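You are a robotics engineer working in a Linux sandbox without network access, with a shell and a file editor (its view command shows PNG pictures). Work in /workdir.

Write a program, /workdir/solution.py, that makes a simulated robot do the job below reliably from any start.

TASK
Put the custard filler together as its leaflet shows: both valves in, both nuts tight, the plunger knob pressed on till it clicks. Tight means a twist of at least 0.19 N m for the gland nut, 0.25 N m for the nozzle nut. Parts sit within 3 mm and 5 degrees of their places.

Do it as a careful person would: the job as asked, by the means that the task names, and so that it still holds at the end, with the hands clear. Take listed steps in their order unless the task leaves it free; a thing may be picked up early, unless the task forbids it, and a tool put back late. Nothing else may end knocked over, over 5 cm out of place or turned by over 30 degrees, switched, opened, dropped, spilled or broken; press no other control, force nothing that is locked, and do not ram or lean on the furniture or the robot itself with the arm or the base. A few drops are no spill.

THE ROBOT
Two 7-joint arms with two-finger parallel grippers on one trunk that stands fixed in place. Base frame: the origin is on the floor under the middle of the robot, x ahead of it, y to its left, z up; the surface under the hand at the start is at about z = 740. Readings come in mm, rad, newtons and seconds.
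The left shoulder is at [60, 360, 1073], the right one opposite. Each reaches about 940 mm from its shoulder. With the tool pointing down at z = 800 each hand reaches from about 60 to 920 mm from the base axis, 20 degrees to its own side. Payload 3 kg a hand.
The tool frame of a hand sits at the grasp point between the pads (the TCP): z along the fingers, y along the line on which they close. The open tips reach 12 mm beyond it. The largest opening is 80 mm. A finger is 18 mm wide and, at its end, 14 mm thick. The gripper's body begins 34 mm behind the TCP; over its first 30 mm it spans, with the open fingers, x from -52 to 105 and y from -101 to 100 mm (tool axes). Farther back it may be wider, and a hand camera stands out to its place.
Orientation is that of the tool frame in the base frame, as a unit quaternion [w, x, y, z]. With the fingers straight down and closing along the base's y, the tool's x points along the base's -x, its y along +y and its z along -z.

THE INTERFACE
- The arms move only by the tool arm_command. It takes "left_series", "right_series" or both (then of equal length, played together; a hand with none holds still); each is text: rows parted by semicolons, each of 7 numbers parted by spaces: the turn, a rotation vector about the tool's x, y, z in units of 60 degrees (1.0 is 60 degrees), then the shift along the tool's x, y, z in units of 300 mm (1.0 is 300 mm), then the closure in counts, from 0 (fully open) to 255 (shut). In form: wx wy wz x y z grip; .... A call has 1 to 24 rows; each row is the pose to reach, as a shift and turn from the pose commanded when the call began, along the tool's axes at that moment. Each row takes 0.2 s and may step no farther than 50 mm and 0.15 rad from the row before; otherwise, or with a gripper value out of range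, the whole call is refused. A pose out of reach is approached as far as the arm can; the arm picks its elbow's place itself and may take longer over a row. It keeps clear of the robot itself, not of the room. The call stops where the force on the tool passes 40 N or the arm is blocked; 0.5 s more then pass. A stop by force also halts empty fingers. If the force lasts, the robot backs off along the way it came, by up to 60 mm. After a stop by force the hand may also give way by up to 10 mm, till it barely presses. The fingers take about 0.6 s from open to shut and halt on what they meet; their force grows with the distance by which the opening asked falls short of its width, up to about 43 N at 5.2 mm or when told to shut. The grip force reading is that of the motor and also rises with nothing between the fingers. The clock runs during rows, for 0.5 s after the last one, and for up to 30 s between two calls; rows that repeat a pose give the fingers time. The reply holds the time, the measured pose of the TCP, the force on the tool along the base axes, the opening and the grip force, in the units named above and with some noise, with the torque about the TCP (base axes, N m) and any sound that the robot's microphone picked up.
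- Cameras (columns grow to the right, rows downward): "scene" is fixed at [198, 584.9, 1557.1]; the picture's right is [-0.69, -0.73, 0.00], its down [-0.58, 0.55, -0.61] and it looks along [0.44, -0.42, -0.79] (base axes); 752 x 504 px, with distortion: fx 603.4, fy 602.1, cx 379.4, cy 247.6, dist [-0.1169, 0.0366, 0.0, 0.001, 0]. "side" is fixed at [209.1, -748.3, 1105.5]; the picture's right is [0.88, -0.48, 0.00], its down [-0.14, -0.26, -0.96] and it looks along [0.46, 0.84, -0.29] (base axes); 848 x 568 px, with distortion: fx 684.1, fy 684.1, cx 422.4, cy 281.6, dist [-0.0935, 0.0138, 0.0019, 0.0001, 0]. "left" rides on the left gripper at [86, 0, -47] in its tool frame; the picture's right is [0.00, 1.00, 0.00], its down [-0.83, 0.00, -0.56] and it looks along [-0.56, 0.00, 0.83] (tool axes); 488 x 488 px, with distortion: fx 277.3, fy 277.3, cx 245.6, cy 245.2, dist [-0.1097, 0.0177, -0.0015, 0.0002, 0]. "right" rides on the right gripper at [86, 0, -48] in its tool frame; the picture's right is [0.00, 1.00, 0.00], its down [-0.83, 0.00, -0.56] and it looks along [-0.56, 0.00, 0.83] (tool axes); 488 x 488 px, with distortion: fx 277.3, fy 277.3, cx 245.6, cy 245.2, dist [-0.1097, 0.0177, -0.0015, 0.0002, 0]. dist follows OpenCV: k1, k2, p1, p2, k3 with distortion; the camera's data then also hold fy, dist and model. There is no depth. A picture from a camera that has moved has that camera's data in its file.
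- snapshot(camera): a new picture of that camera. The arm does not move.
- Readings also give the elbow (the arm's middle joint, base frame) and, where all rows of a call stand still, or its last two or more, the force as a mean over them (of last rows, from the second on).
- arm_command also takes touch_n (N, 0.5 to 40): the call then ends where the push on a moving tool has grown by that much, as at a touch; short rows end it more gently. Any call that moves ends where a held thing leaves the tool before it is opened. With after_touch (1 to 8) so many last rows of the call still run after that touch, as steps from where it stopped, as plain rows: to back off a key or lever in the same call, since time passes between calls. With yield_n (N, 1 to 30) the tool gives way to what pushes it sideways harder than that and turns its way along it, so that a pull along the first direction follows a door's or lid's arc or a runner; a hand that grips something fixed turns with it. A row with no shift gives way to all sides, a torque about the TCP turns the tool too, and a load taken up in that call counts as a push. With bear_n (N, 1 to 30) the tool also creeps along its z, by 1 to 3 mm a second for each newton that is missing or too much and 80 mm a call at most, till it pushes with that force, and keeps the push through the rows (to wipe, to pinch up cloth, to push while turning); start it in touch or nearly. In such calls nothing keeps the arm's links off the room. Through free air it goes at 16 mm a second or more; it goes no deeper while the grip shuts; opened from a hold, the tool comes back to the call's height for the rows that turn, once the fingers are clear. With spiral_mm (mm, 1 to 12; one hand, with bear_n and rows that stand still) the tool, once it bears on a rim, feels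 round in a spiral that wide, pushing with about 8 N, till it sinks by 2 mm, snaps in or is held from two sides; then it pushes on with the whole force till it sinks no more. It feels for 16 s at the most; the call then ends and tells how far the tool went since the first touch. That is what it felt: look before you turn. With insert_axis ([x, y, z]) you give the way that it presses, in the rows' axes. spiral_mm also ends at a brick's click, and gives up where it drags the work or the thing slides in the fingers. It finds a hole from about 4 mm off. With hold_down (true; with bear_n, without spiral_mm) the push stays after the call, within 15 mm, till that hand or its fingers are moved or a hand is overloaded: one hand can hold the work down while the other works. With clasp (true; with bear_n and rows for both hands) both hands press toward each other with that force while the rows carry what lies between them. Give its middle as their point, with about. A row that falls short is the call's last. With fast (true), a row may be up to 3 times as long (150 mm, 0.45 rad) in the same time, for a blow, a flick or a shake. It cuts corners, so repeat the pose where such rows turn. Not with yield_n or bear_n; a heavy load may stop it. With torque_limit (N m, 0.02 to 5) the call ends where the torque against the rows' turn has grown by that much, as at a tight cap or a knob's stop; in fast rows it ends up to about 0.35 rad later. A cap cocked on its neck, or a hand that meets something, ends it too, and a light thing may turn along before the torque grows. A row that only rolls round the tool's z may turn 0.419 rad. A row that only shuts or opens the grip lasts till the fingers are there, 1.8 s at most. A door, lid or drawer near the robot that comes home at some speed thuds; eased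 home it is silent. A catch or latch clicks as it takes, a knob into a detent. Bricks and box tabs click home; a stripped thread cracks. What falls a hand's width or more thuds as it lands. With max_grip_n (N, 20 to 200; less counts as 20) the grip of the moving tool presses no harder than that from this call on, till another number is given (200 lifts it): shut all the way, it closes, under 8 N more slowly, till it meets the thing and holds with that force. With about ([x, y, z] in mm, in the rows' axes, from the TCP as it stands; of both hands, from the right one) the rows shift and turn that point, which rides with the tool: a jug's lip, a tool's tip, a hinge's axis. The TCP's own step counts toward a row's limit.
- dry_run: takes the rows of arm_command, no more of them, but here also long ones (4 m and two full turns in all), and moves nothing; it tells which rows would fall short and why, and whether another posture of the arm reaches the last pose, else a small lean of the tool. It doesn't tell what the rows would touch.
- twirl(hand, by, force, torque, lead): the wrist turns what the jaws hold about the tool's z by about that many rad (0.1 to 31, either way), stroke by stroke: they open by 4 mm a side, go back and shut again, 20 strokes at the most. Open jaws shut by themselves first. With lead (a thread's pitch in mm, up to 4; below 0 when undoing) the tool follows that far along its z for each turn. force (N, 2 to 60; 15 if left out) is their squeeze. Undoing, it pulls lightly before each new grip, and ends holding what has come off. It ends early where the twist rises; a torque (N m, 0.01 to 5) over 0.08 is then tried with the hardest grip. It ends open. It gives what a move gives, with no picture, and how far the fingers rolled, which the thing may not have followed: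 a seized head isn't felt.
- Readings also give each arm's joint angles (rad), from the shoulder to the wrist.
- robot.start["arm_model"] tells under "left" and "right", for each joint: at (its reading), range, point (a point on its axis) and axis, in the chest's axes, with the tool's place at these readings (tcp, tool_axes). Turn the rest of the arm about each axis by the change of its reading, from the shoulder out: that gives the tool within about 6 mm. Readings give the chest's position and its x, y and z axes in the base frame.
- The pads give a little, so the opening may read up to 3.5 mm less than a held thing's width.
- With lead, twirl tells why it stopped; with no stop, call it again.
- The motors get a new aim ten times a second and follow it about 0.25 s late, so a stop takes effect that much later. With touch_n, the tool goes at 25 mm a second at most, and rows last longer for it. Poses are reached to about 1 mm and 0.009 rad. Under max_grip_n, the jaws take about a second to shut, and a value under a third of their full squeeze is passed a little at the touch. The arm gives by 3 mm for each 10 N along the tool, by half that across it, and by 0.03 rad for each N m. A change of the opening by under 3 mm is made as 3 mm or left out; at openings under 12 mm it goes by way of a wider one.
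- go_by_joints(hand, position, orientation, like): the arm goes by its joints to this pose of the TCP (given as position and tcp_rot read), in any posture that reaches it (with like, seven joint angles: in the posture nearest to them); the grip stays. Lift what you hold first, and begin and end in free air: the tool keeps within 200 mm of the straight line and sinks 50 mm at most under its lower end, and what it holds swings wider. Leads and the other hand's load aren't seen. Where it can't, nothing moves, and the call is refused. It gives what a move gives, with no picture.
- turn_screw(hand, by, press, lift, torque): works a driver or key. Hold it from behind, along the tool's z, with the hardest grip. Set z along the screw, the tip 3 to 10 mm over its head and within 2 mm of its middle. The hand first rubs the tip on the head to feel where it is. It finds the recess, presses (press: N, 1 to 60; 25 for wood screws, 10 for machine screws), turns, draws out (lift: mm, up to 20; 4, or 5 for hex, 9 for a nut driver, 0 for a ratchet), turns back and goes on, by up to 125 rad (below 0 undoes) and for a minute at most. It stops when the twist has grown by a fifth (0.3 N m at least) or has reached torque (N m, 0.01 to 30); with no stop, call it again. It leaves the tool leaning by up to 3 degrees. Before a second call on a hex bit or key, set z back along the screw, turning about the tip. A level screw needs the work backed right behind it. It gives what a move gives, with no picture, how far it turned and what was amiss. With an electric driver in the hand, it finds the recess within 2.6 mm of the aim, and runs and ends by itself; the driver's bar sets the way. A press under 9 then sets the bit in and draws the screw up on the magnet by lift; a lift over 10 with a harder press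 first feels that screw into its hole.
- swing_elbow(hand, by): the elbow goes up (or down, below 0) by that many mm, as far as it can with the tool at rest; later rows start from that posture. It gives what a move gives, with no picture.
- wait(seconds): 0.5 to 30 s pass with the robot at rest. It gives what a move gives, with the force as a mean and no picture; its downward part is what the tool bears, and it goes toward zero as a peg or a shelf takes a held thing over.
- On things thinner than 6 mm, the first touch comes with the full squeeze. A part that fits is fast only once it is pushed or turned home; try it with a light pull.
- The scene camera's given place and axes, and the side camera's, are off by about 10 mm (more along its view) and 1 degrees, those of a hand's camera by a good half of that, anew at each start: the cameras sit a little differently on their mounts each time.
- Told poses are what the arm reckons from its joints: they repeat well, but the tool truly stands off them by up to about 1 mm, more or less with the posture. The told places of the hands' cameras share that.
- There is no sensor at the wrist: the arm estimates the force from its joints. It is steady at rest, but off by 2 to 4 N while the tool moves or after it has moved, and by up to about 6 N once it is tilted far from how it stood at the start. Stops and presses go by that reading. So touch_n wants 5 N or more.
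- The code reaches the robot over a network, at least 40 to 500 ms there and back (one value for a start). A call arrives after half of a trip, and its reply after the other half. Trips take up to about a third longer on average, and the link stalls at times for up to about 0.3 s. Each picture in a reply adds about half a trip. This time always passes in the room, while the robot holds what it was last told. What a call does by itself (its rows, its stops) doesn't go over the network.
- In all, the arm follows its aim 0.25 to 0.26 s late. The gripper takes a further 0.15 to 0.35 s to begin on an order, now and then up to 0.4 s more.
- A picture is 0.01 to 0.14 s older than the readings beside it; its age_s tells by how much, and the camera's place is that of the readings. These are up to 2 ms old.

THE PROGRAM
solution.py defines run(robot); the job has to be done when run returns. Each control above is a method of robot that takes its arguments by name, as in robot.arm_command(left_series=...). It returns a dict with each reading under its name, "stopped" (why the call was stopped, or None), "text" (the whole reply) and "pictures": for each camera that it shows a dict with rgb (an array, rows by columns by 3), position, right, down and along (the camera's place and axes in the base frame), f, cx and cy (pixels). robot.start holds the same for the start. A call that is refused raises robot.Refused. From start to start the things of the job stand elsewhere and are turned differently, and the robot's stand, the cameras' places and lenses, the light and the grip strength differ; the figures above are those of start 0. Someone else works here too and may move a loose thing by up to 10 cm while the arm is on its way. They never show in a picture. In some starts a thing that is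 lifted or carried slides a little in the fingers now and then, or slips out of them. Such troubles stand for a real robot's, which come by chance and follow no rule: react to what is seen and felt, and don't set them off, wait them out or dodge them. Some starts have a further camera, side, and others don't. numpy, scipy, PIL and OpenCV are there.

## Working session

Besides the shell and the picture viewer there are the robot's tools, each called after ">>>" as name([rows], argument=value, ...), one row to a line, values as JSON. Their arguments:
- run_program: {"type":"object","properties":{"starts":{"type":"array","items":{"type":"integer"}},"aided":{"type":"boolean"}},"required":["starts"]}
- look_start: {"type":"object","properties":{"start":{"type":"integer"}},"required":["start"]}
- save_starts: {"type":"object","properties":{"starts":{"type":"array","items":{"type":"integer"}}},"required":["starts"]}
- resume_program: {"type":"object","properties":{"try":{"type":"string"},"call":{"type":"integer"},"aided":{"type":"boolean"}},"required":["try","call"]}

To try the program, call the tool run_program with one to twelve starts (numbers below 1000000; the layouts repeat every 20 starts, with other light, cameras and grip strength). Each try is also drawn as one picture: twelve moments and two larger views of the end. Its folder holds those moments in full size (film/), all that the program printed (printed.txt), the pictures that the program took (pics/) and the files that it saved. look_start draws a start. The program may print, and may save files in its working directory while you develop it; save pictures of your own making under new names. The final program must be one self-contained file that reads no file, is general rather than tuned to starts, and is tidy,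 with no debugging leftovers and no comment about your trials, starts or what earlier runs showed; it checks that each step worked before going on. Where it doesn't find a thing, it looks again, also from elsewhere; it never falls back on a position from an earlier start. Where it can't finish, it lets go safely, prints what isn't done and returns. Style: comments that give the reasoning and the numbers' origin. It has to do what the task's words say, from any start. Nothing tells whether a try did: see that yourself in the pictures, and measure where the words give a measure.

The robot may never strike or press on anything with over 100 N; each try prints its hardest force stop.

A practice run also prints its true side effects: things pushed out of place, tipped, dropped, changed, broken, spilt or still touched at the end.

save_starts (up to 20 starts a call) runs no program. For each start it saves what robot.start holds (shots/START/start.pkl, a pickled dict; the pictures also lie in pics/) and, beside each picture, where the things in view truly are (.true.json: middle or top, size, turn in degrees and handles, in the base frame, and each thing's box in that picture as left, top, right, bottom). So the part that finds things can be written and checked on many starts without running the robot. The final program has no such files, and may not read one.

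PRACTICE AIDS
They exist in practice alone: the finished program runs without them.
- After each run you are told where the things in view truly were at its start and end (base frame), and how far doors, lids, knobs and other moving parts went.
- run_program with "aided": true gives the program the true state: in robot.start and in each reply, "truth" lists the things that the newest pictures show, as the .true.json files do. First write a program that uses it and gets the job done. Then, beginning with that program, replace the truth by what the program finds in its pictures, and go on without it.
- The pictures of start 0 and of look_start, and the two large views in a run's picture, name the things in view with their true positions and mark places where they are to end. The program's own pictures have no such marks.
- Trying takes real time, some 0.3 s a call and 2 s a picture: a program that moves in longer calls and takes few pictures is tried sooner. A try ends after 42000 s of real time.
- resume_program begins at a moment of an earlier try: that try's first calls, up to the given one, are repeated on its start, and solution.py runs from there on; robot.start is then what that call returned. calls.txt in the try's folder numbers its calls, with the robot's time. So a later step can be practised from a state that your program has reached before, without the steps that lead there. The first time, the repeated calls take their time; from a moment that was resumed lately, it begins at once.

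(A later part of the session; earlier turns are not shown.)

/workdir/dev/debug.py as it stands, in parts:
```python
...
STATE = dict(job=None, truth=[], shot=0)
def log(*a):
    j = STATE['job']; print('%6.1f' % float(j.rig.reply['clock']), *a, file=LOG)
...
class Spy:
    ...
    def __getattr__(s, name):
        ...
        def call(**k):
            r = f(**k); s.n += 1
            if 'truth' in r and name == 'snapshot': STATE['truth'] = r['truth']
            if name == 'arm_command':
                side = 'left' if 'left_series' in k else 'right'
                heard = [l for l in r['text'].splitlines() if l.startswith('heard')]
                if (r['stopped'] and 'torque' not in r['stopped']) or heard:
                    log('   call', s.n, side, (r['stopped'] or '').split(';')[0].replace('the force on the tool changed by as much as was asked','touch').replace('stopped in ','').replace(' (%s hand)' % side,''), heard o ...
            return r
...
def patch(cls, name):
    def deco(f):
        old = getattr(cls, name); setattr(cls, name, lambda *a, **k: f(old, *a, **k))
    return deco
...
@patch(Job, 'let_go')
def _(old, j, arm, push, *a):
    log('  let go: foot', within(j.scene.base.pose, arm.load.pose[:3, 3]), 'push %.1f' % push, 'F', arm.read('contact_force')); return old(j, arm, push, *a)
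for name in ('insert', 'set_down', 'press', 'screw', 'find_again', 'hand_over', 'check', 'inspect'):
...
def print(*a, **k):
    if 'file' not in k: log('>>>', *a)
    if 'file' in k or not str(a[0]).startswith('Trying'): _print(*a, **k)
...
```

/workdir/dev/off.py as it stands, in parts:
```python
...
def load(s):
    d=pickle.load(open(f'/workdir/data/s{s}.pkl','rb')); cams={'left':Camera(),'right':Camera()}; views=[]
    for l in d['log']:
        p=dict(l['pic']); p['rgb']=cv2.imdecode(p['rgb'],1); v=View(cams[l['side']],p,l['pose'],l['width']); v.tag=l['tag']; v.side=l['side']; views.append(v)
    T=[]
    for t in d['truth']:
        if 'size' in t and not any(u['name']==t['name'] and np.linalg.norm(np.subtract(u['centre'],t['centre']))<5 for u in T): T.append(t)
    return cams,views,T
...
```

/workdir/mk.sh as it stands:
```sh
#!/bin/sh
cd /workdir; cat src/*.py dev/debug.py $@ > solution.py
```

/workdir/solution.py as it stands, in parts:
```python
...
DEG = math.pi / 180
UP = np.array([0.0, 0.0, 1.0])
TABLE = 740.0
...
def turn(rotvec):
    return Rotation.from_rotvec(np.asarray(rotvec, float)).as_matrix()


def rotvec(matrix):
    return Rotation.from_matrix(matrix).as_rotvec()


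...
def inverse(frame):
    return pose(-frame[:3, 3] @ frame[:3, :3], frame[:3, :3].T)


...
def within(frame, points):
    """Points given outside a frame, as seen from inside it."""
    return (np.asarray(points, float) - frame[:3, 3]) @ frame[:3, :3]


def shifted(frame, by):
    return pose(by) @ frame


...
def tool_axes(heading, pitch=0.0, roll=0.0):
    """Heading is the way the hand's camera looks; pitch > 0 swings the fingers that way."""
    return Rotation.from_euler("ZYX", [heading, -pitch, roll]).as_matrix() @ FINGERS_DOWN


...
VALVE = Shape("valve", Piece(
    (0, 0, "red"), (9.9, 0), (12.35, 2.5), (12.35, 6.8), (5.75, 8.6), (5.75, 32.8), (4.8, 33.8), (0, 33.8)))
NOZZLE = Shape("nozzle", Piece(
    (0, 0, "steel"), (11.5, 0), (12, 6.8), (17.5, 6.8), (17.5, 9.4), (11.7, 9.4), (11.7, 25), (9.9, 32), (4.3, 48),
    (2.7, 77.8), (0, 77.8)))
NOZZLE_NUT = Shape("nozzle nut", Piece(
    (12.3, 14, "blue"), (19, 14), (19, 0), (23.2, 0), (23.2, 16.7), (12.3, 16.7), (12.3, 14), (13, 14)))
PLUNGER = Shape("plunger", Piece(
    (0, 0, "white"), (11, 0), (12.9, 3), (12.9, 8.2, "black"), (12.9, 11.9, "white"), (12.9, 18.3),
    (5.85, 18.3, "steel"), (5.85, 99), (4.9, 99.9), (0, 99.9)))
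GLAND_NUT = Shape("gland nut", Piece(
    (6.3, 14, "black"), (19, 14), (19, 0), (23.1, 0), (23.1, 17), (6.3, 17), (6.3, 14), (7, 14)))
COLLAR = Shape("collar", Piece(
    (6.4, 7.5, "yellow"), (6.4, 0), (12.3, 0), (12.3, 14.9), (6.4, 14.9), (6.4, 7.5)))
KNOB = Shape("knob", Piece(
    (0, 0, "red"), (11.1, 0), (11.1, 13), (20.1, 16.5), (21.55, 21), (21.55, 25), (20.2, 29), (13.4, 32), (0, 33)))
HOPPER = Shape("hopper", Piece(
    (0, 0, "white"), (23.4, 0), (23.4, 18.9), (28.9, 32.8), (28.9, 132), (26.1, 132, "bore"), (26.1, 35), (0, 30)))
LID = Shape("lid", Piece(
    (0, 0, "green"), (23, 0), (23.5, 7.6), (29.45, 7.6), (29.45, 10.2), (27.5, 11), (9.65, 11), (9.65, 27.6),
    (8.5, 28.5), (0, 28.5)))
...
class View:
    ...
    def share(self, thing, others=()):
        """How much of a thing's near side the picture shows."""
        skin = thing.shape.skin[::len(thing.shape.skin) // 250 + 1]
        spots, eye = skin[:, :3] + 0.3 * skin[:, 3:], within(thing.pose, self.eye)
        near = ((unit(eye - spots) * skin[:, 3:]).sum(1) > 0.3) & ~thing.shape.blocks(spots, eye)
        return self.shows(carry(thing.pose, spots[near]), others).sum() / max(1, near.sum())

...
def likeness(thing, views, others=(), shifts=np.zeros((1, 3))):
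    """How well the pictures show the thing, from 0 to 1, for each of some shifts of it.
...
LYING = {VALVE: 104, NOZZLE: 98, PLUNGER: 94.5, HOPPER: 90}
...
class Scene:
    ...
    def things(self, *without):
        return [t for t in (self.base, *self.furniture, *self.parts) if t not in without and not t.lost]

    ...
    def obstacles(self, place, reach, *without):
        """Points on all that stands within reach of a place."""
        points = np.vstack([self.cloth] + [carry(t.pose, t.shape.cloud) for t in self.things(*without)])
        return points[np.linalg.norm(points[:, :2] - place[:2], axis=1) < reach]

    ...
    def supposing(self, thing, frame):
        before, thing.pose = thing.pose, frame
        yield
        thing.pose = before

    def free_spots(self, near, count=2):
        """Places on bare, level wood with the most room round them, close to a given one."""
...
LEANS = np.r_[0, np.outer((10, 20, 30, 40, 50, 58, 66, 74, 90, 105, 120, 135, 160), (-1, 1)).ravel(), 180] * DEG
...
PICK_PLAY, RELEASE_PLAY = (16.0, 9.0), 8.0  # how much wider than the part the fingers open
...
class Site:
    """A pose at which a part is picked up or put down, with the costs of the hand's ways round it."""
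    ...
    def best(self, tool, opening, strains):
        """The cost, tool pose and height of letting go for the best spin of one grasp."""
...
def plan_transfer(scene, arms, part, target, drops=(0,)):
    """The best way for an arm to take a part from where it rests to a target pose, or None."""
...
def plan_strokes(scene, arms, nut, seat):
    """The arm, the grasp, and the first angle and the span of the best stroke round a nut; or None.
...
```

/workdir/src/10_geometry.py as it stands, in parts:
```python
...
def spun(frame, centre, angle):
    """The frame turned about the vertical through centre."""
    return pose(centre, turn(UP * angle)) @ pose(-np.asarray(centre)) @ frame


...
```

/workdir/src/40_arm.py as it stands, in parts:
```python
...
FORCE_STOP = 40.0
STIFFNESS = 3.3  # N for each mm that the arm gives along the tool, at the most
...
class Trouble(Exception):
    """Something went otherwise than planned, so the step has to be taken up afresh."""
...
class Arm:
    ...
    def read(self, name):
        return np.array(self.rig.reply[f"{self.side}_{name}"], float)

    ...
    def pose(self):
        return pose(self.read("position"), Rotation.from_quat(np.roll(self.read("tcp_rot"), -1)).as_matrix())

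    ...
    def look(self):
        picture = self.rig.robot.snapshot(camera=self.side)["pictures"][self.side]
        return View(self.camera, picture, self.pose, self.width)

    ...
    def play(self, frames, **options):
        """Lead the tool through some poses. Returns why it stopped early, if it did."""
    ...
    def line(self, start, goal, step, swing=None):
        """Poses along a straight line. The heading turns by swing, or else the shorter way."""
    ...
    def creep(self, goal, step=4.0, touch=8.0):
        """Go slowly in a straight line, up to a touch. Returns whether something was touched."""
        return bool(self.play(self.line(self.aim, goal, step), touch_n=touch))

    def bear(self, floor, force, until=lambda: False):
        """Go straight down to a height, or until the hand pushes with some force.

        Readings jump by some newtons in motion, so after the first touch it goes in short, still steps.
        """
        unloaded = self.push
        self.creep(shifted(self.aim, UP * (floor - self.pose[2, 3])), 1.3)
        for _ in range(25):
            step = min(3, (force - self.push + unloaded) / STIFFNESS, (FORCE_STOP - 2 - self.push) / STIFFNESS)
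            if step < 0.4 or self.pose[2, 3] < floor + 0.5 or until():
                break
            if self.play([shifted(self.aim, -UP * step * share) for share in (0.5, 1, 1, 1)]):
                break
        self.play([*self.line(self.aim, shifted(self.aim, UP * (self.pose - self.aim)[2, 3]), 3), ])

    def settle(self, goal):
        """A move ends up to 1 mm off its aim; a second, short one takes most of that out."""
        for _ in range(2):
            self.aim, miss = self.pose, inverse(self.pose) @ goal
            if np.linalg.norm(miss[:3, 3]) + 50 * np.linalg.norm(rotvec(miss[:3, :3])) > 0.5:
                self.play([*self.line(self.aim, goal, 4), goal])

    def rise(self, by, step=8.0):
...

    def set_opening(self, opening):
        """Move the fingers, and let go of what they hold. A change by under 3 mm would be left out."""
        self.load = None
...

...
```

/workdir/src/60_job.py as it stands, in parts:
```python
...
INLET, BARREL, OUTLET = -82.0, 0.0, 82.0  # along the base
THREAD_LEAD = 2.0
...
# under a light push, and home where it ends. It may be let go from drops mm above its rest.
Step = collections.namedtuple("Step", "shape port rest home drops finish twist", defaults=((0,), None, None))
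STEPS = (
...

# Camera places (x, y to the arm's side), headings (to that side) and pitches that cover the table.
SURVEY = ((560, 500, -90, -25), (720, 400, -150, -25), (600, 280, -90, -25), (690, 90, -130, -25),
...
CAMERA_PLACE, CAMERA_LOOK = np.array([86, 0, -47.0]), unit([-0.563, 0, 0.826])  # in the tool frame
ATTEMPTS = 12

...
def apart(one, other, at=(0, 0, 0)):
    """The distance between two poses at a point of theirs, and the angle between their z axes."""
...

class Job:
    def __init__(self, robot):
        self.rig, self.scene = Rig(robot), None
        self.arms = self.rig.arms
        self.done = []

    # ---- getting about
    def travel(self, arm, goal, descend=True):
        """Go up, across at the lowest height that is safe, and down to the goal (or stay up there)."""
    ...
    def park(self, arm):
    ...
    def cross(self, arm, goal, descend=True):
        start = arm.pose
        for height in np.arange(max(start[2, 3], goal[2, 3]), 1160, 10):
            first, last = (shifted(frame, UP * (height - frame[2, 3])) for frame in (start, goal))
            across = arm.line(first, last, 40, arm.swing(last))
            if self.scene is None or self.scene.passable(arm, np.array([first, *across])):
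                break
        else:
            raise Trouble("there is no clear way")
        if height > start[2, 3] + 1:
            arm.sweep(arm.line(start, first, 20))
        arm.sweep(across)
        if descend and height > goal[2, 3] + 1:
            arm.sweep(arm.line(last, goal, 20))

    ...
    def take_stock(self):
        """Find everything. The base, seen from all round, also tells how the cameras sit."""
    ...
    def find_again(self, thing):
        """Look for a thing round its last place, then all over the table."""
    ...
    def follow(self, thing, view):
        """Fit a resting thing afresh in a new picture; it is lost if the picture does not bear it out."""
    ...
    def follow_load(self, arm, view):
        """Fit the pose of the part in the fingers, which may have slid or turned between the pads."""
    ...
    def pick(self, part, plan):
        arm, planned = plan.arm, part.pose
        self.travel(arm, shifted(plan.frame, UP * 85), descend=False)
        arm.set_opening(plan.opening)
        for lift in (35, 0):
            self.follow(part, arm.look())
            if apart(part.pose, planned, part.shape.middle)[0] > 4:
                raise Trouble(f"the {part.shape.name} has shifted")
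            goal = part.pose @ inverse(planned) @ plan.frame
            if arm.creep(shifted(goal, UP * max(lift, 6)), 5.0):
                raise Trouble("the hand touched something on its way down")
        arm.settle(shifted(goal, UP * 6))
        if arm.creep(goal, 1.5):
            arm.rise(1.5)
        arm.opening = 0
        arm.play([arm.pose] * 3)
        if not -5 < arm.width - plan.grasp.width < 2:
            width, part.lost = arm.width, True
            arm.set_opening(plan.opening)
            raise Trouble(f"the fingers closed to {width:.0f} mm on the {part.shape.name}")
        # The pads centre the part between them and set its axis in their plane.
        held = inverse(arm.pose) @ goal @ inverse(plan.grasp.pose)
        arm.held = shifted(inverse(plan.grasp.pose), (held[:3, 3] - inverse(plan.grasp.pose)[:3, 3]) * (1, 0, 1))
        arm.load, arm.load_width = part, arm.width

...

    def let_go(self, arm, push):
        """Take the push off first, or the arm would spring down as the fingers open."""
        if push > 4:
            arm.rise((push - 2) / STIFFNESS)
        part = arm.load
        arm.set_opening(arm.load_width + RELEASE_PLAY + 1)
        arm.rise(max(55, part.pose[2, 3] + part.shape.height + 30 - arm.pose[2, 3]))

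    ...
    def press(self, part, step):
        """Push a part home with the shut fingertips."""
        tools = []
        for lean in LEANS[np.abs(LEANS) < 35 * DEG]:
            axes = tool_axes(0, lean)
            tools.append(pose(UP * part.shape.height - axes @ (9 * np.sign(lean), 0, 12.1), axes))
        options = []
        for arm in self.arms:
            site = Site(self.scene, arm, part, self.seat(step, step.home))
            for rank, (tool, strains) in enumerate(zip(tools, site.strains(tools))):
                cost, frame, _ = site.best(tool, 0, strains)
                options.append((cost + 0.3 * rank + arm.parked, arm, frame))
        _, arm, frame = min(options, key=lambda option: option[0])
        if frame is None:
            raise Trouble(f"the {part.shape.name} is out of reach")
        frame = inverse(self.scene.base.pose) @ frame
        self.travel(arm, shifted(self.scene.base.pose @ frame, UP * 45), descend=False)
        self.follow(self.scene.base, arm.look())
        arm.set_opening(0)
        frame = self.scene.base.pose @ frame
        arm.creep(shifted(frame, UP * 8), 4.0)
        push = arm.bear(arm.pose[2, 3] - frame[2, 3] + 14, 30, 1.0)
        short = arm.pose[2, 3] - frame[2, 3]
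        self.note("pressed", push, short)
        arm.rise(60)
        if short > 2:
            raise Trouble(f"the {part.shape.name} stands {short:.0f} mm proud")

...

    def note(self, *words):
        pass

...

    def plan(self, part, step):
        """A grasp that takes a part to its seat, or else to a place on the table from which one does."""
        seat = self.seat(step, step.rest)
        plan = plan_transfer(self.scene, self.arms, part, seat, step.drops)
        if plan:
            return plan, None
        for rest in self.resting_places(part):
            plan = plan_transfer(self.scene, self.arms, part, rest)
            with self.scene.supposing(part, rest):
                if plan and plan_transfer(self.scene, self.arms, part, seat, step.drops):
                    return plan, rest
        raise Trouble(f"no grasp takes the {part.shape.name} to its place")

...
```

```bash
cd /workdir && export OPENBLAS_NUM_THREADS=1; python - <<'EOF'
p='src/40_arm.py'; s=open(p).read()
a=s.index("    def bear(self"); b=s.index("    def settle(self")
s=s[:a]+'''    def bear(self, floor, force, until=lambda: False):
        """Go straight down to a height, or until the hand pushes with some force; then ease off.

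        Readings jump by some newtons in motion, so after the first touch it goes in short, still
        steps. Returns the height that it got to.
        """
        limit = min(self.push + force, FORCE_STOP - 2)
        self.creep(shifted(self.aim, UP * (floor - self.pose[2, 3])), 1.3)
        for _ in range(25):
            step = min(3, (limit - self.push) / STIFFNESS)
            if step < 0.4 or self.pose[2, 3] < floor + 0.5 or until():
                break
            if self.play([shifted(self.aim, -UP * step * share) for share in (0.5, 1, 1, 1)]):
                break
        height = self.pose[2, 3]
        self.rise(max(0, height - self.aim[2, 3]), 3)
        return height

'''+s[b:]
open(p,'w').write(s)

p='src/60_job.py'; s=open(p).read()
s=s.replace('''        start = arm.pose
        for height''','''        start = arm.aim = arm.pose
        for height''')
s=s.replace('''        arm.opening = 0
        arm.play([arm.pose] * 3)
        if not -5''','''        arm.set_opening(0)
        if not -5''')
a=s.index("    def let_go(self"); b=s.index("    def note(self")
s=s[:a]+'''    def let_go(self, arm):
        part = arm.load
        arm.set_opening(arm.load_width + RELEASE_PLAY + 1)
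        arm.rise(max(55, part.pose[2, 3] + part.shape.height + 30 - arm.pose[2, 3]))

    def insert(self, arm, step, target, drop):
        """Line the load up over its port, lower it until it rests, and let go."""
        scene, part = self.scene, arm.load
        target = inverse(scene.base.pose) @ target
        entry = scene.obstacles(self.seat(step, 0)[:3, 3], 31, part)[:, 2].max() - TABLE - step.rest

        def tool(lift):
            return scene.base.pose @ shifted(target, UP * lift) @ inverse(arm.held)

        self.travel(arm, tool(entry + 35), descend=False)
        planned = tool(0)
        for lift in (entry + 12, entry + 4):
            view = arm.look()
            self.follow(scene.base, view)
            self.follow_load(arm, view)
            shift, tilt = apart(tool(0), planned)
            if shift > 4 or tilt > 4 * DEG:
                raise Trouble(f"the {part.shape.name} is not held as planned")
            if arm.creep(tool(lift), 4.0):
                raise Trouble(f"the {part.shape.name} touched something above its place")
        arm.settle(tool(entry + 4))
        short = arm.bear(tool(drop or -3)[2, 3], step.push) - tool(drop)[2, 3]
        self.note("short", round(short, 1), "drop", drop)
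        if short > (17 - drop if part.shape is VALVE else 2.5):
            arm.rise(entry + 15 - short - drop)
            raise Trouble(f"the {part.shape.name} stopped {short:.0f} mm short")
        self.let_go(arm)
        part.pose = self.seat(step, step.rest)
        scene.mounted.append(part)
        view = arm.look()
        self.note("seen", view.shot, part.shape.name, "share %.2f" % view.share(part, scene.things(part)),
                  "match %.2f" % likeness(part, [view], scene.things(part))[0])

    def set_down(self, arm, target):
        part = arm.load

        def tool(lift):
            return shifted(target, UP * lift) @ inverse(arm.held)

        self.travel(arm, tool(40), descend=False)
        self.follow_load(arm, arm.look())
        if arm.creep(tool(6), 4.0):
            raise Trouble(f"the {part.shape.name} touched something above the table")
        arm.settle(tool(6))
        arm.bear(tool(-2)[2, 3], 5)
        self.let_go(arm)
        part.lost = True

    def press(self, part, step):
        """Push a part home with the shut fingertips. The knob is home once it has clicked."""
        def clicked():
            return part.shape is KNOB and any("snap" in sound or "click" in sound for sound in self.rig.sounds)

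        tools = []
        for lean in LEANS[np.abs(LEANS) < 35 * DEG]:
            axes = tool_axes(0, lean)
            tools.append(pose(UP * part.shape.height - axes @ (9 * np.sign(lean), 0, 12.1), axes))
        options = []
        for arm in self.arms:
            site = Site(self.scene, arm, part, self.seat(step, step.home))
            for rank, (tool, strains) in enumerate(zip(tools, site.strains(tools))):
                cost, frame, _ = site.best(tool, 0, strains)
                options.append((cost + 0.3 * rank + arm.parked, arm, frame))
        _, arm, frame = min(options, key=lambda option: option[0])
        if frame is None:
            raise Trouble(f"the {part.shape.name} is out of reach")
        frame = inverse(self.scene.base.pose) @ frame
        self.travel(arm, shifted(self.scene.base.pose @ frame, UP * 45), descend=False)
        self.follow(self.scene.base, arm.look())
        arm.set_opening(0)
        frame = self.scene.base.pose @ frame
        if not arm.creep(shifted(frame, UP * 8), 4.0):
            arm.settle(shifted(frame, UP * 8))
        short = arm.bear(frame[2, 3] - 4, 36 if part.shape is KNOB else 28, clicked) - frame[2, 3]
        self.note("pressed", round(short, 1), self.rig.sounds)
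        arm.rise(60)
        if abs(short) > 2.2 or part.shape is KNOB and not clicked():
            raise Trouble(f"the {part.shape.name} has not gone home")
        return True

    def screw(self, nut, step):
        """Turn a nut down in strokes, by a turn at the most. Returns whether it is tight.

        It is once the twist has stopped the hand, and stops it again at once after a new grip.
        """
        plan = plan_strokes(self.scene, self.arms, nut, self.seat(step, step.home))
        if plan is None:
            raise Trouble(f"there is no room to turn the {nut.shape.name}")
        arm, way, first, span = plan
        opening, pause = way.width + RELEASE_PLAY, self.turned[nut] + 2 * math.pi
        thread = (step.rest - step.home) / THREAD_LEAD * 2 * math.pi

        def tool(angle, sink=0.0):
            left = max(0, thread - self.turned[nut] - angle) * THREAD_LEAD / (2 * math.pi)
            return self.seat(step, step.home + left - sink) @ pose(axes=turn(UP * (first - angle))) @ way.pose

        self.travel(arm, shifted(tool(0), UP * 60), descend=False)
        arm.set_opening(opening)
        self.follow(self.scene.base, arm.look())
        if arm.creep(tool(0)):
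            raise Trouble("the hand touched something on its way down")
        stops = 0
        while stops < 2 and (stops or self.turned[nut] < pause):
            arm.settle(tool(0))
            arm.set_opening(0)
            before, width = arm.pose, arm.width
            if abs(width - way.width) > 3:
                arm.set_opening(opening)
                raise Trouble(f"the fingers closed to {width:.0f} mm on the {nut.shape.name}")
            # Slowly near the thread's end: the stop comes late, and the base turns along till then.
            angles = [0.0]
            while angles[-1] < span:
                near = self.turned[nut] + angles[-1] > thread - 0.4
                angles.append(min(span, angles[-1] + (0.035 if near else 0.12)))
            stop = arm.play([tool(angle, 0.5) for angle in (*angles[1:], span)], torque_limit=TWIST)
            angle = -rotvec(arm.pose[:3, :3] @ before[:3, :3].T)[2]
            self.note("stroke", round((self.turned[nut] + angle) / DEG), round(angle / DEG), "stop" if stop else "",
                      width, arm.read("contact_force"), arm.read("torque")[2])
            stops = (stops + 1 if angle < 15 * DEG else 1) if stop else 0
            arm.set_opening(opening)
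            back = arm.line(arm.aim, tool(0), 40)
            path = [shifted(tool(angle * k), UP * (tool(angle)[2, 3] - tool(angle * k)[2, 3]))
                    for k in np.linspace(1, 0, len(back) + 1)[1:]]
            self.turned[nut] += angle
            if stops < 2:
                arm.play([*path, path[-1]])
        arm.rise(70)
        nut.pose = tool(0) @ inverse(way.pose)
        if stops == 2 and self.turned[nut] < thread - 1:
            raise Trouble(f"the {nut.shape.name} binds on its thread")
        if stops < 2 and self.turned[nut] > thread + 3 * math.pi:
            raise Trouble(f"the {nut.shape.name} does not get tight")
        return stops == 2

'''+s[b:]
a=s.index("    def plan(self, part")
s=s[:a]+'''    def route(self, part, step):
        """A grasp that takes a part to its seat, or else to a place on the table from which one does."""
        seat = self.seat(step, step.rest)
        plan = plan_transfer(self.scene, self.arms, part, seat, step.drops)
        if plan:
            return plan, None
        for rest in self.resting_places(part) if self.in_reach(part) else ():
            plan = plan_transfer(self.scene, self.arms, part, rest)
            with self.scene.supposing(part, rest):
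                if plan and plan_transfer(self.scene, self.arms, part, seat, step.drops):
                    return plan, rest
        return None

    def in_reach(self, part):
        return plan_transfer(self.scene, self.arms, part, part.pose) is not None

    def plan(self, part, step):
        """Which part to take next, how, and where to rest it: the step's own, or one in its way."""
        scene = self.scene
        route = self.route(part, step)
        if route:
            return part, *route
        loose = [other for other in scene.things(part, *scene.mounted) if other in scene.parts]
        for other in sorted(loose, key=lambda other: np.linalg.norm(other.middle - part.middle) - other.shape.height):
            with scene.supposing(other, shifted(other.pose, -UP * 500)):
                if not self.in_reach(part):
                    continue
            for rest in self.resting_places(other, (0,)):
                plan = plan_transfer(scene, self.arms, other, rest)
                with scene.supposing(other, rest):
                    if plan and self.route(part, step):
                        return other, plan, rest
        raise Trouble(f"no grasp takes the {part.shape.name} to its place")

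    def resting_places(self, part, tilts=None):
        spots = self.scene.free_spots(np.array([580, 0.3 * part.middle[1]]))
        for tilt, spot in itertools.product(tilts or sorted({0, LYING.get(part.shape, 0)}), spots):
            for heading in (90, -90, 45, -45, 0) if tilt else (0,):
                axes = turn(UP * heading * DEG) @ turn([0, tilt * DEG, 0])
                middle = (axes @ part.shape.middle) * (1, 1, 0)
                yield pose(spot - middle - UP * (part.shape.hull @ axes[2]).min(), axes)

    def advance(self, part, step):
        """Do the next thing that a step needs. Returns whether the step is done."""
        scene = self.scene
        if scene.base.lost:
            self.find_again(scene.base)
        if part in scene.mounted:
            if step.finish and not getattr(self, step.finish)(part, step):
                return False
            part.pose = self.seat(step, step.home)
            return True
        arm = next((arm for arm in self.arms if arm.load), None)
        if arm is None:
            for thing in scene.parts:
                if thing.lost and (thing is part or thing in self.set_aside):
                    self.find_again(thing)
            taken, plan, self.rest = self.plan(part, step)
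            self.set_aside += [taken] * (taken is not part)
            self.pick(taken, plan)
            arm = plan.arm
        aim = self.rest is None and self.aim(arm, self.seat(step, step.rest), step.drops)
        if aim:
            self.insert(arm, step, *aim)
            return False
        for rest in itertools.chain([self.rest] * (self.rest is not None), self.resting_places(arm.load)):
            aim = self.aim(arm, rest)
            if aim:
                self.set_down(arm, aim[0])
                return False
        raise Trouble(f"there is nowhere to put the {arm.load.shape.name}")

    def assemble(self):
        self.take_stock()
        for step in STEPS:
            # Of the two valves, each port takes the one on its own side.
            side = self.seat(step, 0)[1, 3] - self.scene.base.pose[1, 3]
            part = max((p for p in self.scene.parts if p.shape is step.shape and p not in self.scene.mounted),
                       key=lambda p: side * p.middle[1])
            for _ in range(ATTEMPTS):
                try:
                    if self.advance(part, step):
                        break
                except Trouble as trouble:
                    print(f"Trying again: {trouble}.")
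            else:
                raise Trouble(f"the {step.shape.name} could not be fitted")
            self.done.append(step)


def run(robot):
    job = Job(robot)
    try:
        job.assemble()
    except Trouble as trouble:
        print(f"Not finished: {trouble}.")
    for arm in job.arms:
        job.park(arm)
'''
s=s.replace('''        self.done = []
''','''        self.done, self.set_aside = [], []
        self.rest = None  # where the part in hand is to be put down, if not in its seat
        self.turned = collections.defaultdict(float)  # how far each nut has been screwed on
''')
a=s.index("Step = collections"); b=s.index("# Camera places")
s=s[:a]+'''Step = collections.namedtuple("Step", "shape port rest home push drops finish", defaults=((0,), None))
STEPS = (
    Step(VALVE, INLET, 48.3, 48.3, 16, (0, 3, 6, 9), "press"),
    Step(VALVE, OUTLET, 48.3, 48.3, 16, (0, 3, 6, 9), "press"),
    Step(NOZZLE, OUTLET, 63.6, 63.6, 10),
    Step(NOZZLE_NUT, OUTLET, 66.5, 60.5, 8, (0, 3, 6, 9), "screw"),
    Step(PLUNGER, BARREL, 48.3, 48.3, 12, (0, 4, 8)),
    Step(GLAND_NUT, BARREL, 107.4, 101.5, 8, (0, 3), "screw"),
    Step(COLLAR, BARREL, 118.5, 118.5, 8, (0, 3, 6)),
    Step(KNOB, BARREL, 134.7, 133.7, 10, (0,), "press"),
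    Step(HOPPER, INLET, 49.7, 49.7, 18),
    Step(LID, INLET, 174.5, 174.5, 16))
TWIST = 0.42  # N m; the larger twist asked for is 0.25, and the reading is off by up to 0.15

'''+s[b:]
s=s.replace("ATTEMPTS = 12","ATTEMPTS = 16")
open(p,'w').write(s)
p='dev/debug.py'; s=open(p).read()
s=s.replace('''def _(old, j, arm, push, *a):
    log('  let go: foot', within(j.scene.base.pose, arm.load.pose[:3, 3]), 'push %.1f' % push, 'F', arm.read('contact_force')); return old(j, arm, push, *a)''','''def _(old, j, arm, *a):
    log('  let go: foot', within(j.scene.base.pose, arm.load.pose[:3, 3]), 'F', arm.read('contact_force')); return old(j, arm, *a)
@patch(Arm, 'bear')
def _(old, arm, floor, *a):
    STATE['trace'] = []; r = old(arm, floor, *a); log('  bear', ' '.join('%.1f:%.0f' % (z - floor, f) for z, f in STATE.pop('trace'))); return r''')
s=s.replace('''                heard = [l''','''                if 'trace' in STATE: STATE['trace'].append((r[side + '_position'][2], r[side + '_contact_force'][2]))
                heard = [l''')
s=s.replace("if (r['stopped'] and 'torque' not in r['stopped']) or heard:","if (r['stopped'] and 'torque' not in r['stopped'] and not ('trace' in STATE and 'changed by' in r['stopped'])) or heard:")
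open(p,'w').write(s)
EOF
./mk.sh; python -c "import ast;ast.parse(open('solution.py').read())"; python -m pyflakes solution.py 2>&1 | head
```

```text
python3.13: No module named pyflakes
```

```bash
cd /workdir && python - <<'EOF'
p='src/60_job.py'; s=open(p).read()
s=s.replace('''            back = arm.line(arm.aim, tool(0), 40)
            path = [shifted(tool(angle * k), UP * (tool(angle)[2, 3] - tool(angle * k)[2, 3]))
                    for k in np.linspace(1, 0, len(back) + 1)[1:]]
            self.turned[nut] += angle
            if stops < 2:
                arm.play([*path, path[-1]])
''','''            self.turned[nut] += angle
            if stops < 2:
                back = np.linspace(angle, 0, math.ceil(abs(angle) / 0.11) + 1)[1:]
                arm.play([spun(tool(0), self.seat(step, 0)[:3, 3], -k) for k in (*back, 0)])
''')
open(p,'w').write(s)
EOF
./mk.sh
```

```text
(no output)
```

>>> run_program(starts=[200,201,202,204,205,207,209,211,214,216,217,219], aided=true)

```text
start 200: the simulator could not run this start; take another

start 201: the program ran to its end; ended at 331 s after 212 calls; force stops 0; side effects: none; picture: runs/024_start201/film.png
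truly, at the start (base frame, mm): filler pump base middle [762.0, 29.0, 796.0], turned -16.0 degrees; poppet valve middle [737.0, 432.0, 767.0], turned -152.0 degrees; poppet valve middle [760.0, -311.0, 767.0], turned 80.0 degrees; pump plunger middle [871.0, 232.0, 750.0], turned 84.0 degrees; dose collar middle [617.0, -251.0, 757.0], turned -121.0 degrees; filling nozzle middle [706.0, -266.0, 789.0], turned -167.0 degrees; custard hopper middle [739.0, 342.0, 816.0], turned -91.0 degrees; hopper lid middle [558.0, 388.0, 764.0], turned -8.0 degrees; gland nut middle [500.0, 309.0, 748.0], turned -54.0 degrees; plunger knob middle [748.0, -395.0, 766.0], turned -178.0 degrees; nozzle nut middle [657.0, -411.0, 758.0], turned -38.0 degrees; hopper board middle [673.0, 314.0, 755.0], turned -91.0 degrees; nozzle board middle [693.0, -334.0, 747.0], turned -93.0 degrees; filler leaflet middle [1020.0, 265.0, 873.0], turned -92.0 degrees
truly, at the end (base frame, mm): filler pump base middle [762.0, 29.0, 796.0], turned -16.0 degrees; poppet valve middle [684.0, 52.0, 805.0], turned 139.0 degrees; poppet valve middle [841.0, 6.0, 806.0], turned 120.0 degrees; pump plunger middle [871.0, 232.0, 750.0], turned 84.0 degrees; dose collar middle [617.0, -251.0, 757.0], turned -121.0 degrees; filling nozzle middle [706.0, -266.0, 789.0], turned -167.0 degrees; custard hopper middle [739.0, 342.0, 816.0], turned -91.0 degrees; hopper lid middle [558.0, 388.0, 764.0], turned -8.0 degrees; gland nut middle [500.0, 309.0, 748.0], turned -54.0 degrees; plunger knob middle [748.0, -395.0, 766.0], turned -178.0 degrees; nozzle nut middle [657.0, -411.0, 758.0], turned -38.0 degrees; nozzle board middle [693.0, -334.0, 747.0], turned -93.0 degrees; hopper board middle [673.0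, 314.0, 755.0], turned -91.0 degrees
Not finished: the valve could not be fitted.

start 202: the program did not end by itself; ended at 96 s after 88 calls; force stops 0; side effects: none; picture: runs/024_start202/film.png
truly, at the start (base frame, mm): filler pump base middle [500.0, -28.0, 796.0], turned 160.0 degrees; poppet valve middle [587.0, 89.0, 750.0], turned 166.0 degrees; poppet valve middle [495.0, -260.0, 767.0], turned -90.0 degrees; pump plunger middle [446.0, 222.0, 800.0], turned 157.0 degrees; dose collar middle [397.0, -382.0, 753.0], turned 89.0 degrees; filling nozzle middle [554.0, -265.0, 789.0], turned -52.0 degrees; custard hopper middle [613.0, 361.0, 816.0], turned 128.0 degrees; hopper lid middle [459.0, 443.0, 764.0], turned -174.0 degrees; gland nut middle [666.0, 179.0, 748.0], turned 118.0 degrees; plunger knob middle [630.0, -360.0, 766.0], turned -90.0 degrees; nozzle nut middle [499.0, -393.0, 758.0], turned 23.0 degrees; hopper board middle [532.0, 308.0, 755.0], turned -108.0 degrees; nozzle board middle [555.0, -330.0, 747.0], turned -90.0 degrees; filler leaflet middle [870.0, 173.0, 873.0], turned -84.0 degrees
truly, at the end (base frame, mm): filler pump base middle [500.0, -28.0, 796.0], turned 160.0 degrees; poppet valve middle [587.0, 89.0, 750.0], turned 166.0 degrees; poppet valve middle [495.0, -260.0, 767.0], turned -90.0 degrees; pump plunger middle [446.0, 222.0, 800.0], turned 157.0 degrees; dose collar middle [397.0, -382.0, 753.0], turned 89.0 degrees; filling nozzle middle [554.0, -265.0, 789.0], turned -52.0 degrees; custard hopper middle [613.0, 361.0, 816.0], turned 128.0 degrees; hopper lid middle [459.0, 443.0, 764.0], turned -174.0 degrees; gland nut middle [666.0, 179.0, 748.0], turned 118.0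 degrees; plunger knob middle [630.0, -360.0, 766.0], turned -90.0 degrees; nozzle nut middle [499.0, -393.0, 758.0], turned 23.0 degrees; hopper board middle [532.0, 308.0, 755.0], turned -108.0 degrees; checked napkin middle [675.0, -644.0, 758.0], its own corners [[712.0, -611.0, 741.0], [771.0, -702.0, 741.0], [687.0, -741.0, 741.0], [545.0, -535.0, 741.0]], 28% lying open; filler leaflet middle [870.0, 173.0, 873.0], turned -84.0 degrees; nozzle board middle [555.0, -330.0, 747.0], turned -90.0 degrees

start 204: the program ran to its end; ended at 1359 s after 662 calls; force stops 0; side effects: none; picture: runs/024_start204/film.png
truly, at the start (base frame, mm): filler pump base middle [604.0, 16.0, 796.0], turned -94.0 degrees; poppet valve middle [493.0, 51.0, 757.0], turned 37.0 degrees; poppet valve middle [537.0, -254.0, 767.0], turned -155.0 degrees; pump plunger middle [434.0, 295.0, 790.0], turned -9.0 degrees; dose collar middle [622.0, -450.0, 757.0], turned -5.0 degrees; filling nozzle middle [618.0, -256.0, 789.0], turned -48.0 degrees; custard hopper middle [629.0, 371.0, 816.0], turned -69.0 degrees; hopper lid middle [504.0, 426.0, 764.0], turned 76.0 degrees; gland nut middle [601.0, 459.0, 758.0], turned -90.0 degrees; plunger knob middle [649.0, -353.0, 766.0], turned -98.0 degrees; nozzle nut middle [565.0, -324.0, 758.0], turned 20.0 degrees; nozzle board middle [579.0, -313.0, 747.0], turned -98.0 degrees; hopper board middle [636.0, 346.0, 755.0], turned -80.0 degrees
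truly, at the end (base frame, mm): filler pump base middle [604.0, 15.0, 796.0], turned -94.0 degrees; poppet valve middle [612.0, 97.0, 806.0], turned 47.0 degrees; poppet valve middle [598.0, -66.0, 805.0], turned -130.0 degrees; pump plunger middle [604.0, 16.0, 838.0], turned -28.0 degrees; dose collar middle [605.0, 16.0, 866.0], turned 84.0 degrees; filling nozzle middle [599.0, -66.0, 843.0], turned -42.0 degrees; custard hopper middle [611.0, 98.0, 856.0], turned -113.0 degrees; hopper lid middle [611.0, 97.0, 929.0], turned 40.0 degrees; gland nut middle [604.0, 15.0, 850.0], turned -105.0 degrees; plunger knob middle [604.0, 16.0, 890.0], turned -63.0 degrees; nozzle nut middle [598.0, -66.0, 809.0], turned -18.0 degrees; checked napkin middle [725.0, -594.0, 758.0], its own corners [[762.0, -561.0, 741.0], [821.0, -652.0, 741.0], [737.0, -691.0, 741.0], [595.0, -485.0, 741.0]], 28% lying open; nozzle board middle [579.0, -313.0, 747.0], turned -98.0 degrees; hopper board middle [636.0, 346.0, 755.0], turned -80.0 degrees

start 205: the simulator could not run this start; take another

start 207: the simulator could not run this start; take another

start 209: the simulator could not run this start; take another

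start 211: the simulator could not run this start; take another

start 214: the simulator could not run this start; take another

start 216: the program ran to its end; ended at 975 s after 506 calls; force stops 0; side effects: none; picture: runs/024_start216/film.png
truly, at the start (base frame, mm): filler pump base middle [695.0, -5.0, 796.0], turned 165.0 degrees; poppet valve middle [674.0, 217.0, 767.0], turned -54.0 degrees; poppet valve middle [721.0, -320.0, 767.0], turned 75.0 degrees; pump plunger middle [563.0, 100.0, 750.0], turned -166.0 degrees; dose collar middle [583.0, -250.0, 747.0], turned -177.0 degrees; filling nozzle middle [795.0, -299.0, 789.0], turned -158.0 degrees; custard hopper middle [780.0, 320.0, 816.0], turned -98.0 degrees; hopper lid middle [663.0, 430.0, 764.0], turned 118.0 degrees; gland nut middle [769.0, 431.0, 758.0], turned 95.0 degrees; plunger knob middle [814.0, -384.0, 766.0], turned -142.0 degrees; nozzle nut middle [745.0, -415.0, 758.0], turned -90.0 degrees; nozzle board middle [755.0, -330.0, 747.0], turned -90.0 degrees; hopper board middle [711.0, 300.0, 755.0], turned -98.0 degrees
truly, at the end (base frame, mm): filler pump base middle [694.0, -7.0, 796.0], turned 166.0 degrees; poppet valve middle [614.0, 14.0, 805.0], turned -76.0 degrees; poppet valve middle [773.0, -27.0, 805.0], turned 132.0 degrees; pump plunger middle [563.0, 100.0, 750.0], turned -166.0 degrees; dose collar middle [583.0, -250.0, 747.0], turned -177.0 degrees; filling nozzle middle [614.0, 14.0, 843.0], turned -133.0 degrees; custard hopper middle [780.0, 320.0, 816.0], turned -98.0 degrees; hopper lid middle [663.0, 430.0, 764.0], turned 118.0 degrees; gland nut middle [769.0, 431.0, 758.0], turned 95.0 degrees; plunger knob middle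 [814.0, -384.0, 766.0], turned -142.0 degrees; nozzle nut middle [614.0, 14.0, 809.0], turned 78.0 degrees
Not finished: the plunger could not be fitted.

start 217: the program ran to its end; ended at 1345 s after 724 calls; force stops 1, the hardest at 40 N; side effects: none; picture: runs/024_start217/film.png
truly, at the start (base frame, mm): filler pump base middle [658.0, -22.0, 796.0], turned -91.0 degrees; poppet valve middle [550.0, -29.0, 757.0], turned 64.0 degrees; poppet valve middle [624.0, -267.0, 767.0], turned 37.0 degrees; pump plunger middle [557.0, 187.0, 800.0], turned -131.0 degrees; dose collar middle [752.0, -207.0, 757.0], turned -26.0 degrees; filling nozzle middle [590.0, -329.0, 789.0], turned 63.0 degrees; custard hopper middle [661.0, 324.0, 816.0], turned -88.0 degrees; hopper lid middle [474.0, 211.0, 764.0], turned 156.0 degrees; gland nut middle [491.0, 340.0, 758.0], turned -167.0 degrees; plunger knob middle [707.0, -329.0, 766.0], turned 60.0 degrees; nozzle nut middle [645.0, -415.0, 758.0], turned -90.0 degrees; nozzle board middle [655.0, -330.0, 747.0], turned -90.0 degrees; hopper board middle [597.0, 291.0, 755.0], turned -88.0 degrees; filler leaflet middle [960.0, 170.0, 873.0], turned -104.0 degrees
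truly, at the end (base frame, mm): filler pump base middle [658.0, -22.0, 796.0], turned -91.0 degrees; poppet valve middle [661.0, 60.0, 806.0], turned 69.0 degrees; poppet valve middle [656.0, -104.0, 805.0], turned 43.0 degrees; pump plunger middle [658.0, -22.0, 838.0], turned -139.0 degrees; dose collar middle [658.0, -22.0, 866.0], turned -2.0 degrees; filling nozzle middle [657.0, -104.0, 843.0], turned 88.0 degrees; custard hopper middle [660.0, 61.0, 856.0], turned -136.0 degrees; hopper lid middle [659.0, 60.0, 929.0], turned 147.0 degrees; gland nut middle [658.0, -22.0, 850.0], turned 174.0 degrees; plunger knob middle [658.0, -22.0, 890.0], turned 67.0 degrees; nozzle nut middle [656.0, -104.0, 809.0], turned -143.0 degrees; nozzle board middle [655.0, -330.0, 747.0], turned -90.0 degrees; hopper board middle [597.0, 291.0, 755.0], turned -88.0 degrees; checked napkin middle [775.0, -644.0, 758.0], its own corners [[812.0, -611.0, 741.0], [871.0, -702.0, 741.0], [787.0, -741.0, 741.0], [645.0, -535.0, 741.0]], 28% lying open

start 219: the simulator could not run this start; take another
```

```bash
cd /workdir; ls runs | grep ^024; free -m; for s in 202 201; do echo == $s; cat runs/024_start$s/printed.txt | tail -5; grep -v "follow #\|load #" runs/024_start$s/log.txt | cut -c1-170 | tail -32; done; tail -3 runs/024_start202/calls.txt
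```

```text
024_start200
024_start201
024_start202
024_start204
024_start205
024_start207
024_start209
024_start211
024_start214
024_start216
024_start217
024_start219
               total        used        free      shared  buff/cache   available
Mem:            3984         290        3775          13          86        3694
Swap:              0           0           0
== 202
== 201
Not finished: the valve could not be fitted.
 314.9 PRESS valve call 191
 314.9 >>> Trying again: right hand would fall short: row 6, 7, 8, 9, 10, 11, 12, 13, 14, 15, 16, 17, 18, 19, 20, 21, 22 (row 6: the arm is stretched; short by 1.0 mm and
 314.9 PRESS valve call 192
 314.9 >>> Trying again: right hand would fall short: row 6, 7, 8, 9, 10, 11, 12, 13, 14, 15, 16, 17, 18, 19, 20, 21, 22 (row 6: the arm is stretched; short by 1.0 mm and
 314.9 PRESS valve call 193
 314.9 >>> Trying again: right hand would fall short: row 6, 7, 8, 9, 10, 11, 12, 13, 14, 15, 16, 17, 18, 19, 20, 21, 22 (row 6: the arm is stretched; short by 1.0 mm and
 314.9 PRESS valve call 194
 314.9 >>> Trying again: right hand would fall short: row 6, 7, 8, 9, 10, 11, 12, 13, 14, 15, 16, 17, 18, 19, 20, 21, 22 (row 6: the arm is stretched; short by 1.0 mm and
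 314.9 PRESS valve call 195
 314.9 >>> Trying again: right hand would fall short: row 6, 7, 8, 9, 10, 11, 12, 13, 14, 15, 16, 17, 18, 19, 20, 21, 22 (row 6: the arm is stretched; short by 1.0 mm and
 314.9 PRESS valve call 196
 314.9 >>> Trying again: right hand would fall short: row 6, 7, 8, 9, 10, 11, 12, 13, 14, 15, 16, 17, 18, 19, 20, 21, 22 (row 6: the arm is stretched; short by 1.0 mm and
 314.9 PRESS valve call 197
 314.9 >>> Trying again: right hand would fall short: row 6, 7, 8, 9, 10, 11, 12, 13, 14, 15, 16, 17, 18, 19, 20, 21, 22 (row 6: the arm is stretched; short by 1.0 mm and
 314.9 PRESS valve call 198
 314.9 >>> Trying again: right hand would fall short: row 6, 7, 8, 9, 10, 11, 12, 13, 14, 15, 16, 17, 18, 19, 20, 21, 22 (row 6: the arm is stretched; short by 1.0 mm and
 314.9 PRESS valve call 199
 314.9 >>> Trying again: right hand would fall short: row 6, 7, 8, 9, 10, 11, 12, 13, 14, 15, 16, 17, 18, 19, 20, 21, 22 (row 6: the arm is stretched; short by 1.0 mm and
 314.9 PRESS valve call 200
 314.9 >>> Trying again: right hand would fall short: row 6, 7, 8, 9, 10, 11, 12, 13, 14, 15, 16, 17, 18, 19, 20, 21, 22 (row 6: the arm is stretched; short by 1.0 mm and
 314.9 PRESS valve call 201
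 314.9 >>> Trying again: right hand would fall short: row 6, 7, 8, 9, 10, 11, 12, 13, 14, 15, 16, 17, 18, 19, 20, 21, 22 (row 6: the arm is stretched; short by 1.0 mm and
 314.9 PRESS valve call 202
 314.9 >>> Trying again: right hand would fall short: row 6, 7, 8, 9, 10, 11, 12, 13, 14, 15, 16, 17, 18, 19, 20, 21, 22 (row 6: the arm is stretched; short by 1.0 mm and
 314.9 PRESS valve call 203
 314.9 >>> Trying again: right hand would fall short: row 6, 7, 8, 9, 10, 11, 12, 13, 14, 15, 16, 17, 18, 19, 20, 21, 22 (row 6: the arm is stretched; short by 1.0 mm and
 314.9 PRESS valve call 204
 314.9 >>> Trying again: right hand would fall short: row 6, 7, 8, 9, 10, 11, 12, 13, 14, 15, 16, 17, 18, 19, 20, 21, 22 (row 6: the arm is stretched; short by 1.0 mm and
 314.9 PRESS valve call 205
 314.9 >>> Trying again: right hand would fall short: row 6, 7, 8, 9, 10, 11, 12, 13, 14, 15, 16, 17, 18, 19, 20, 21, 22 (row 6: the arm is stretched; short by 1.0 mm and
 314.9 >>> Not finished: the valve could not be fitted.
 330.7 end cpu 99
86 91.7 s dry_run
87 95.5 s arm_command
88 95.5 s snapshot
```

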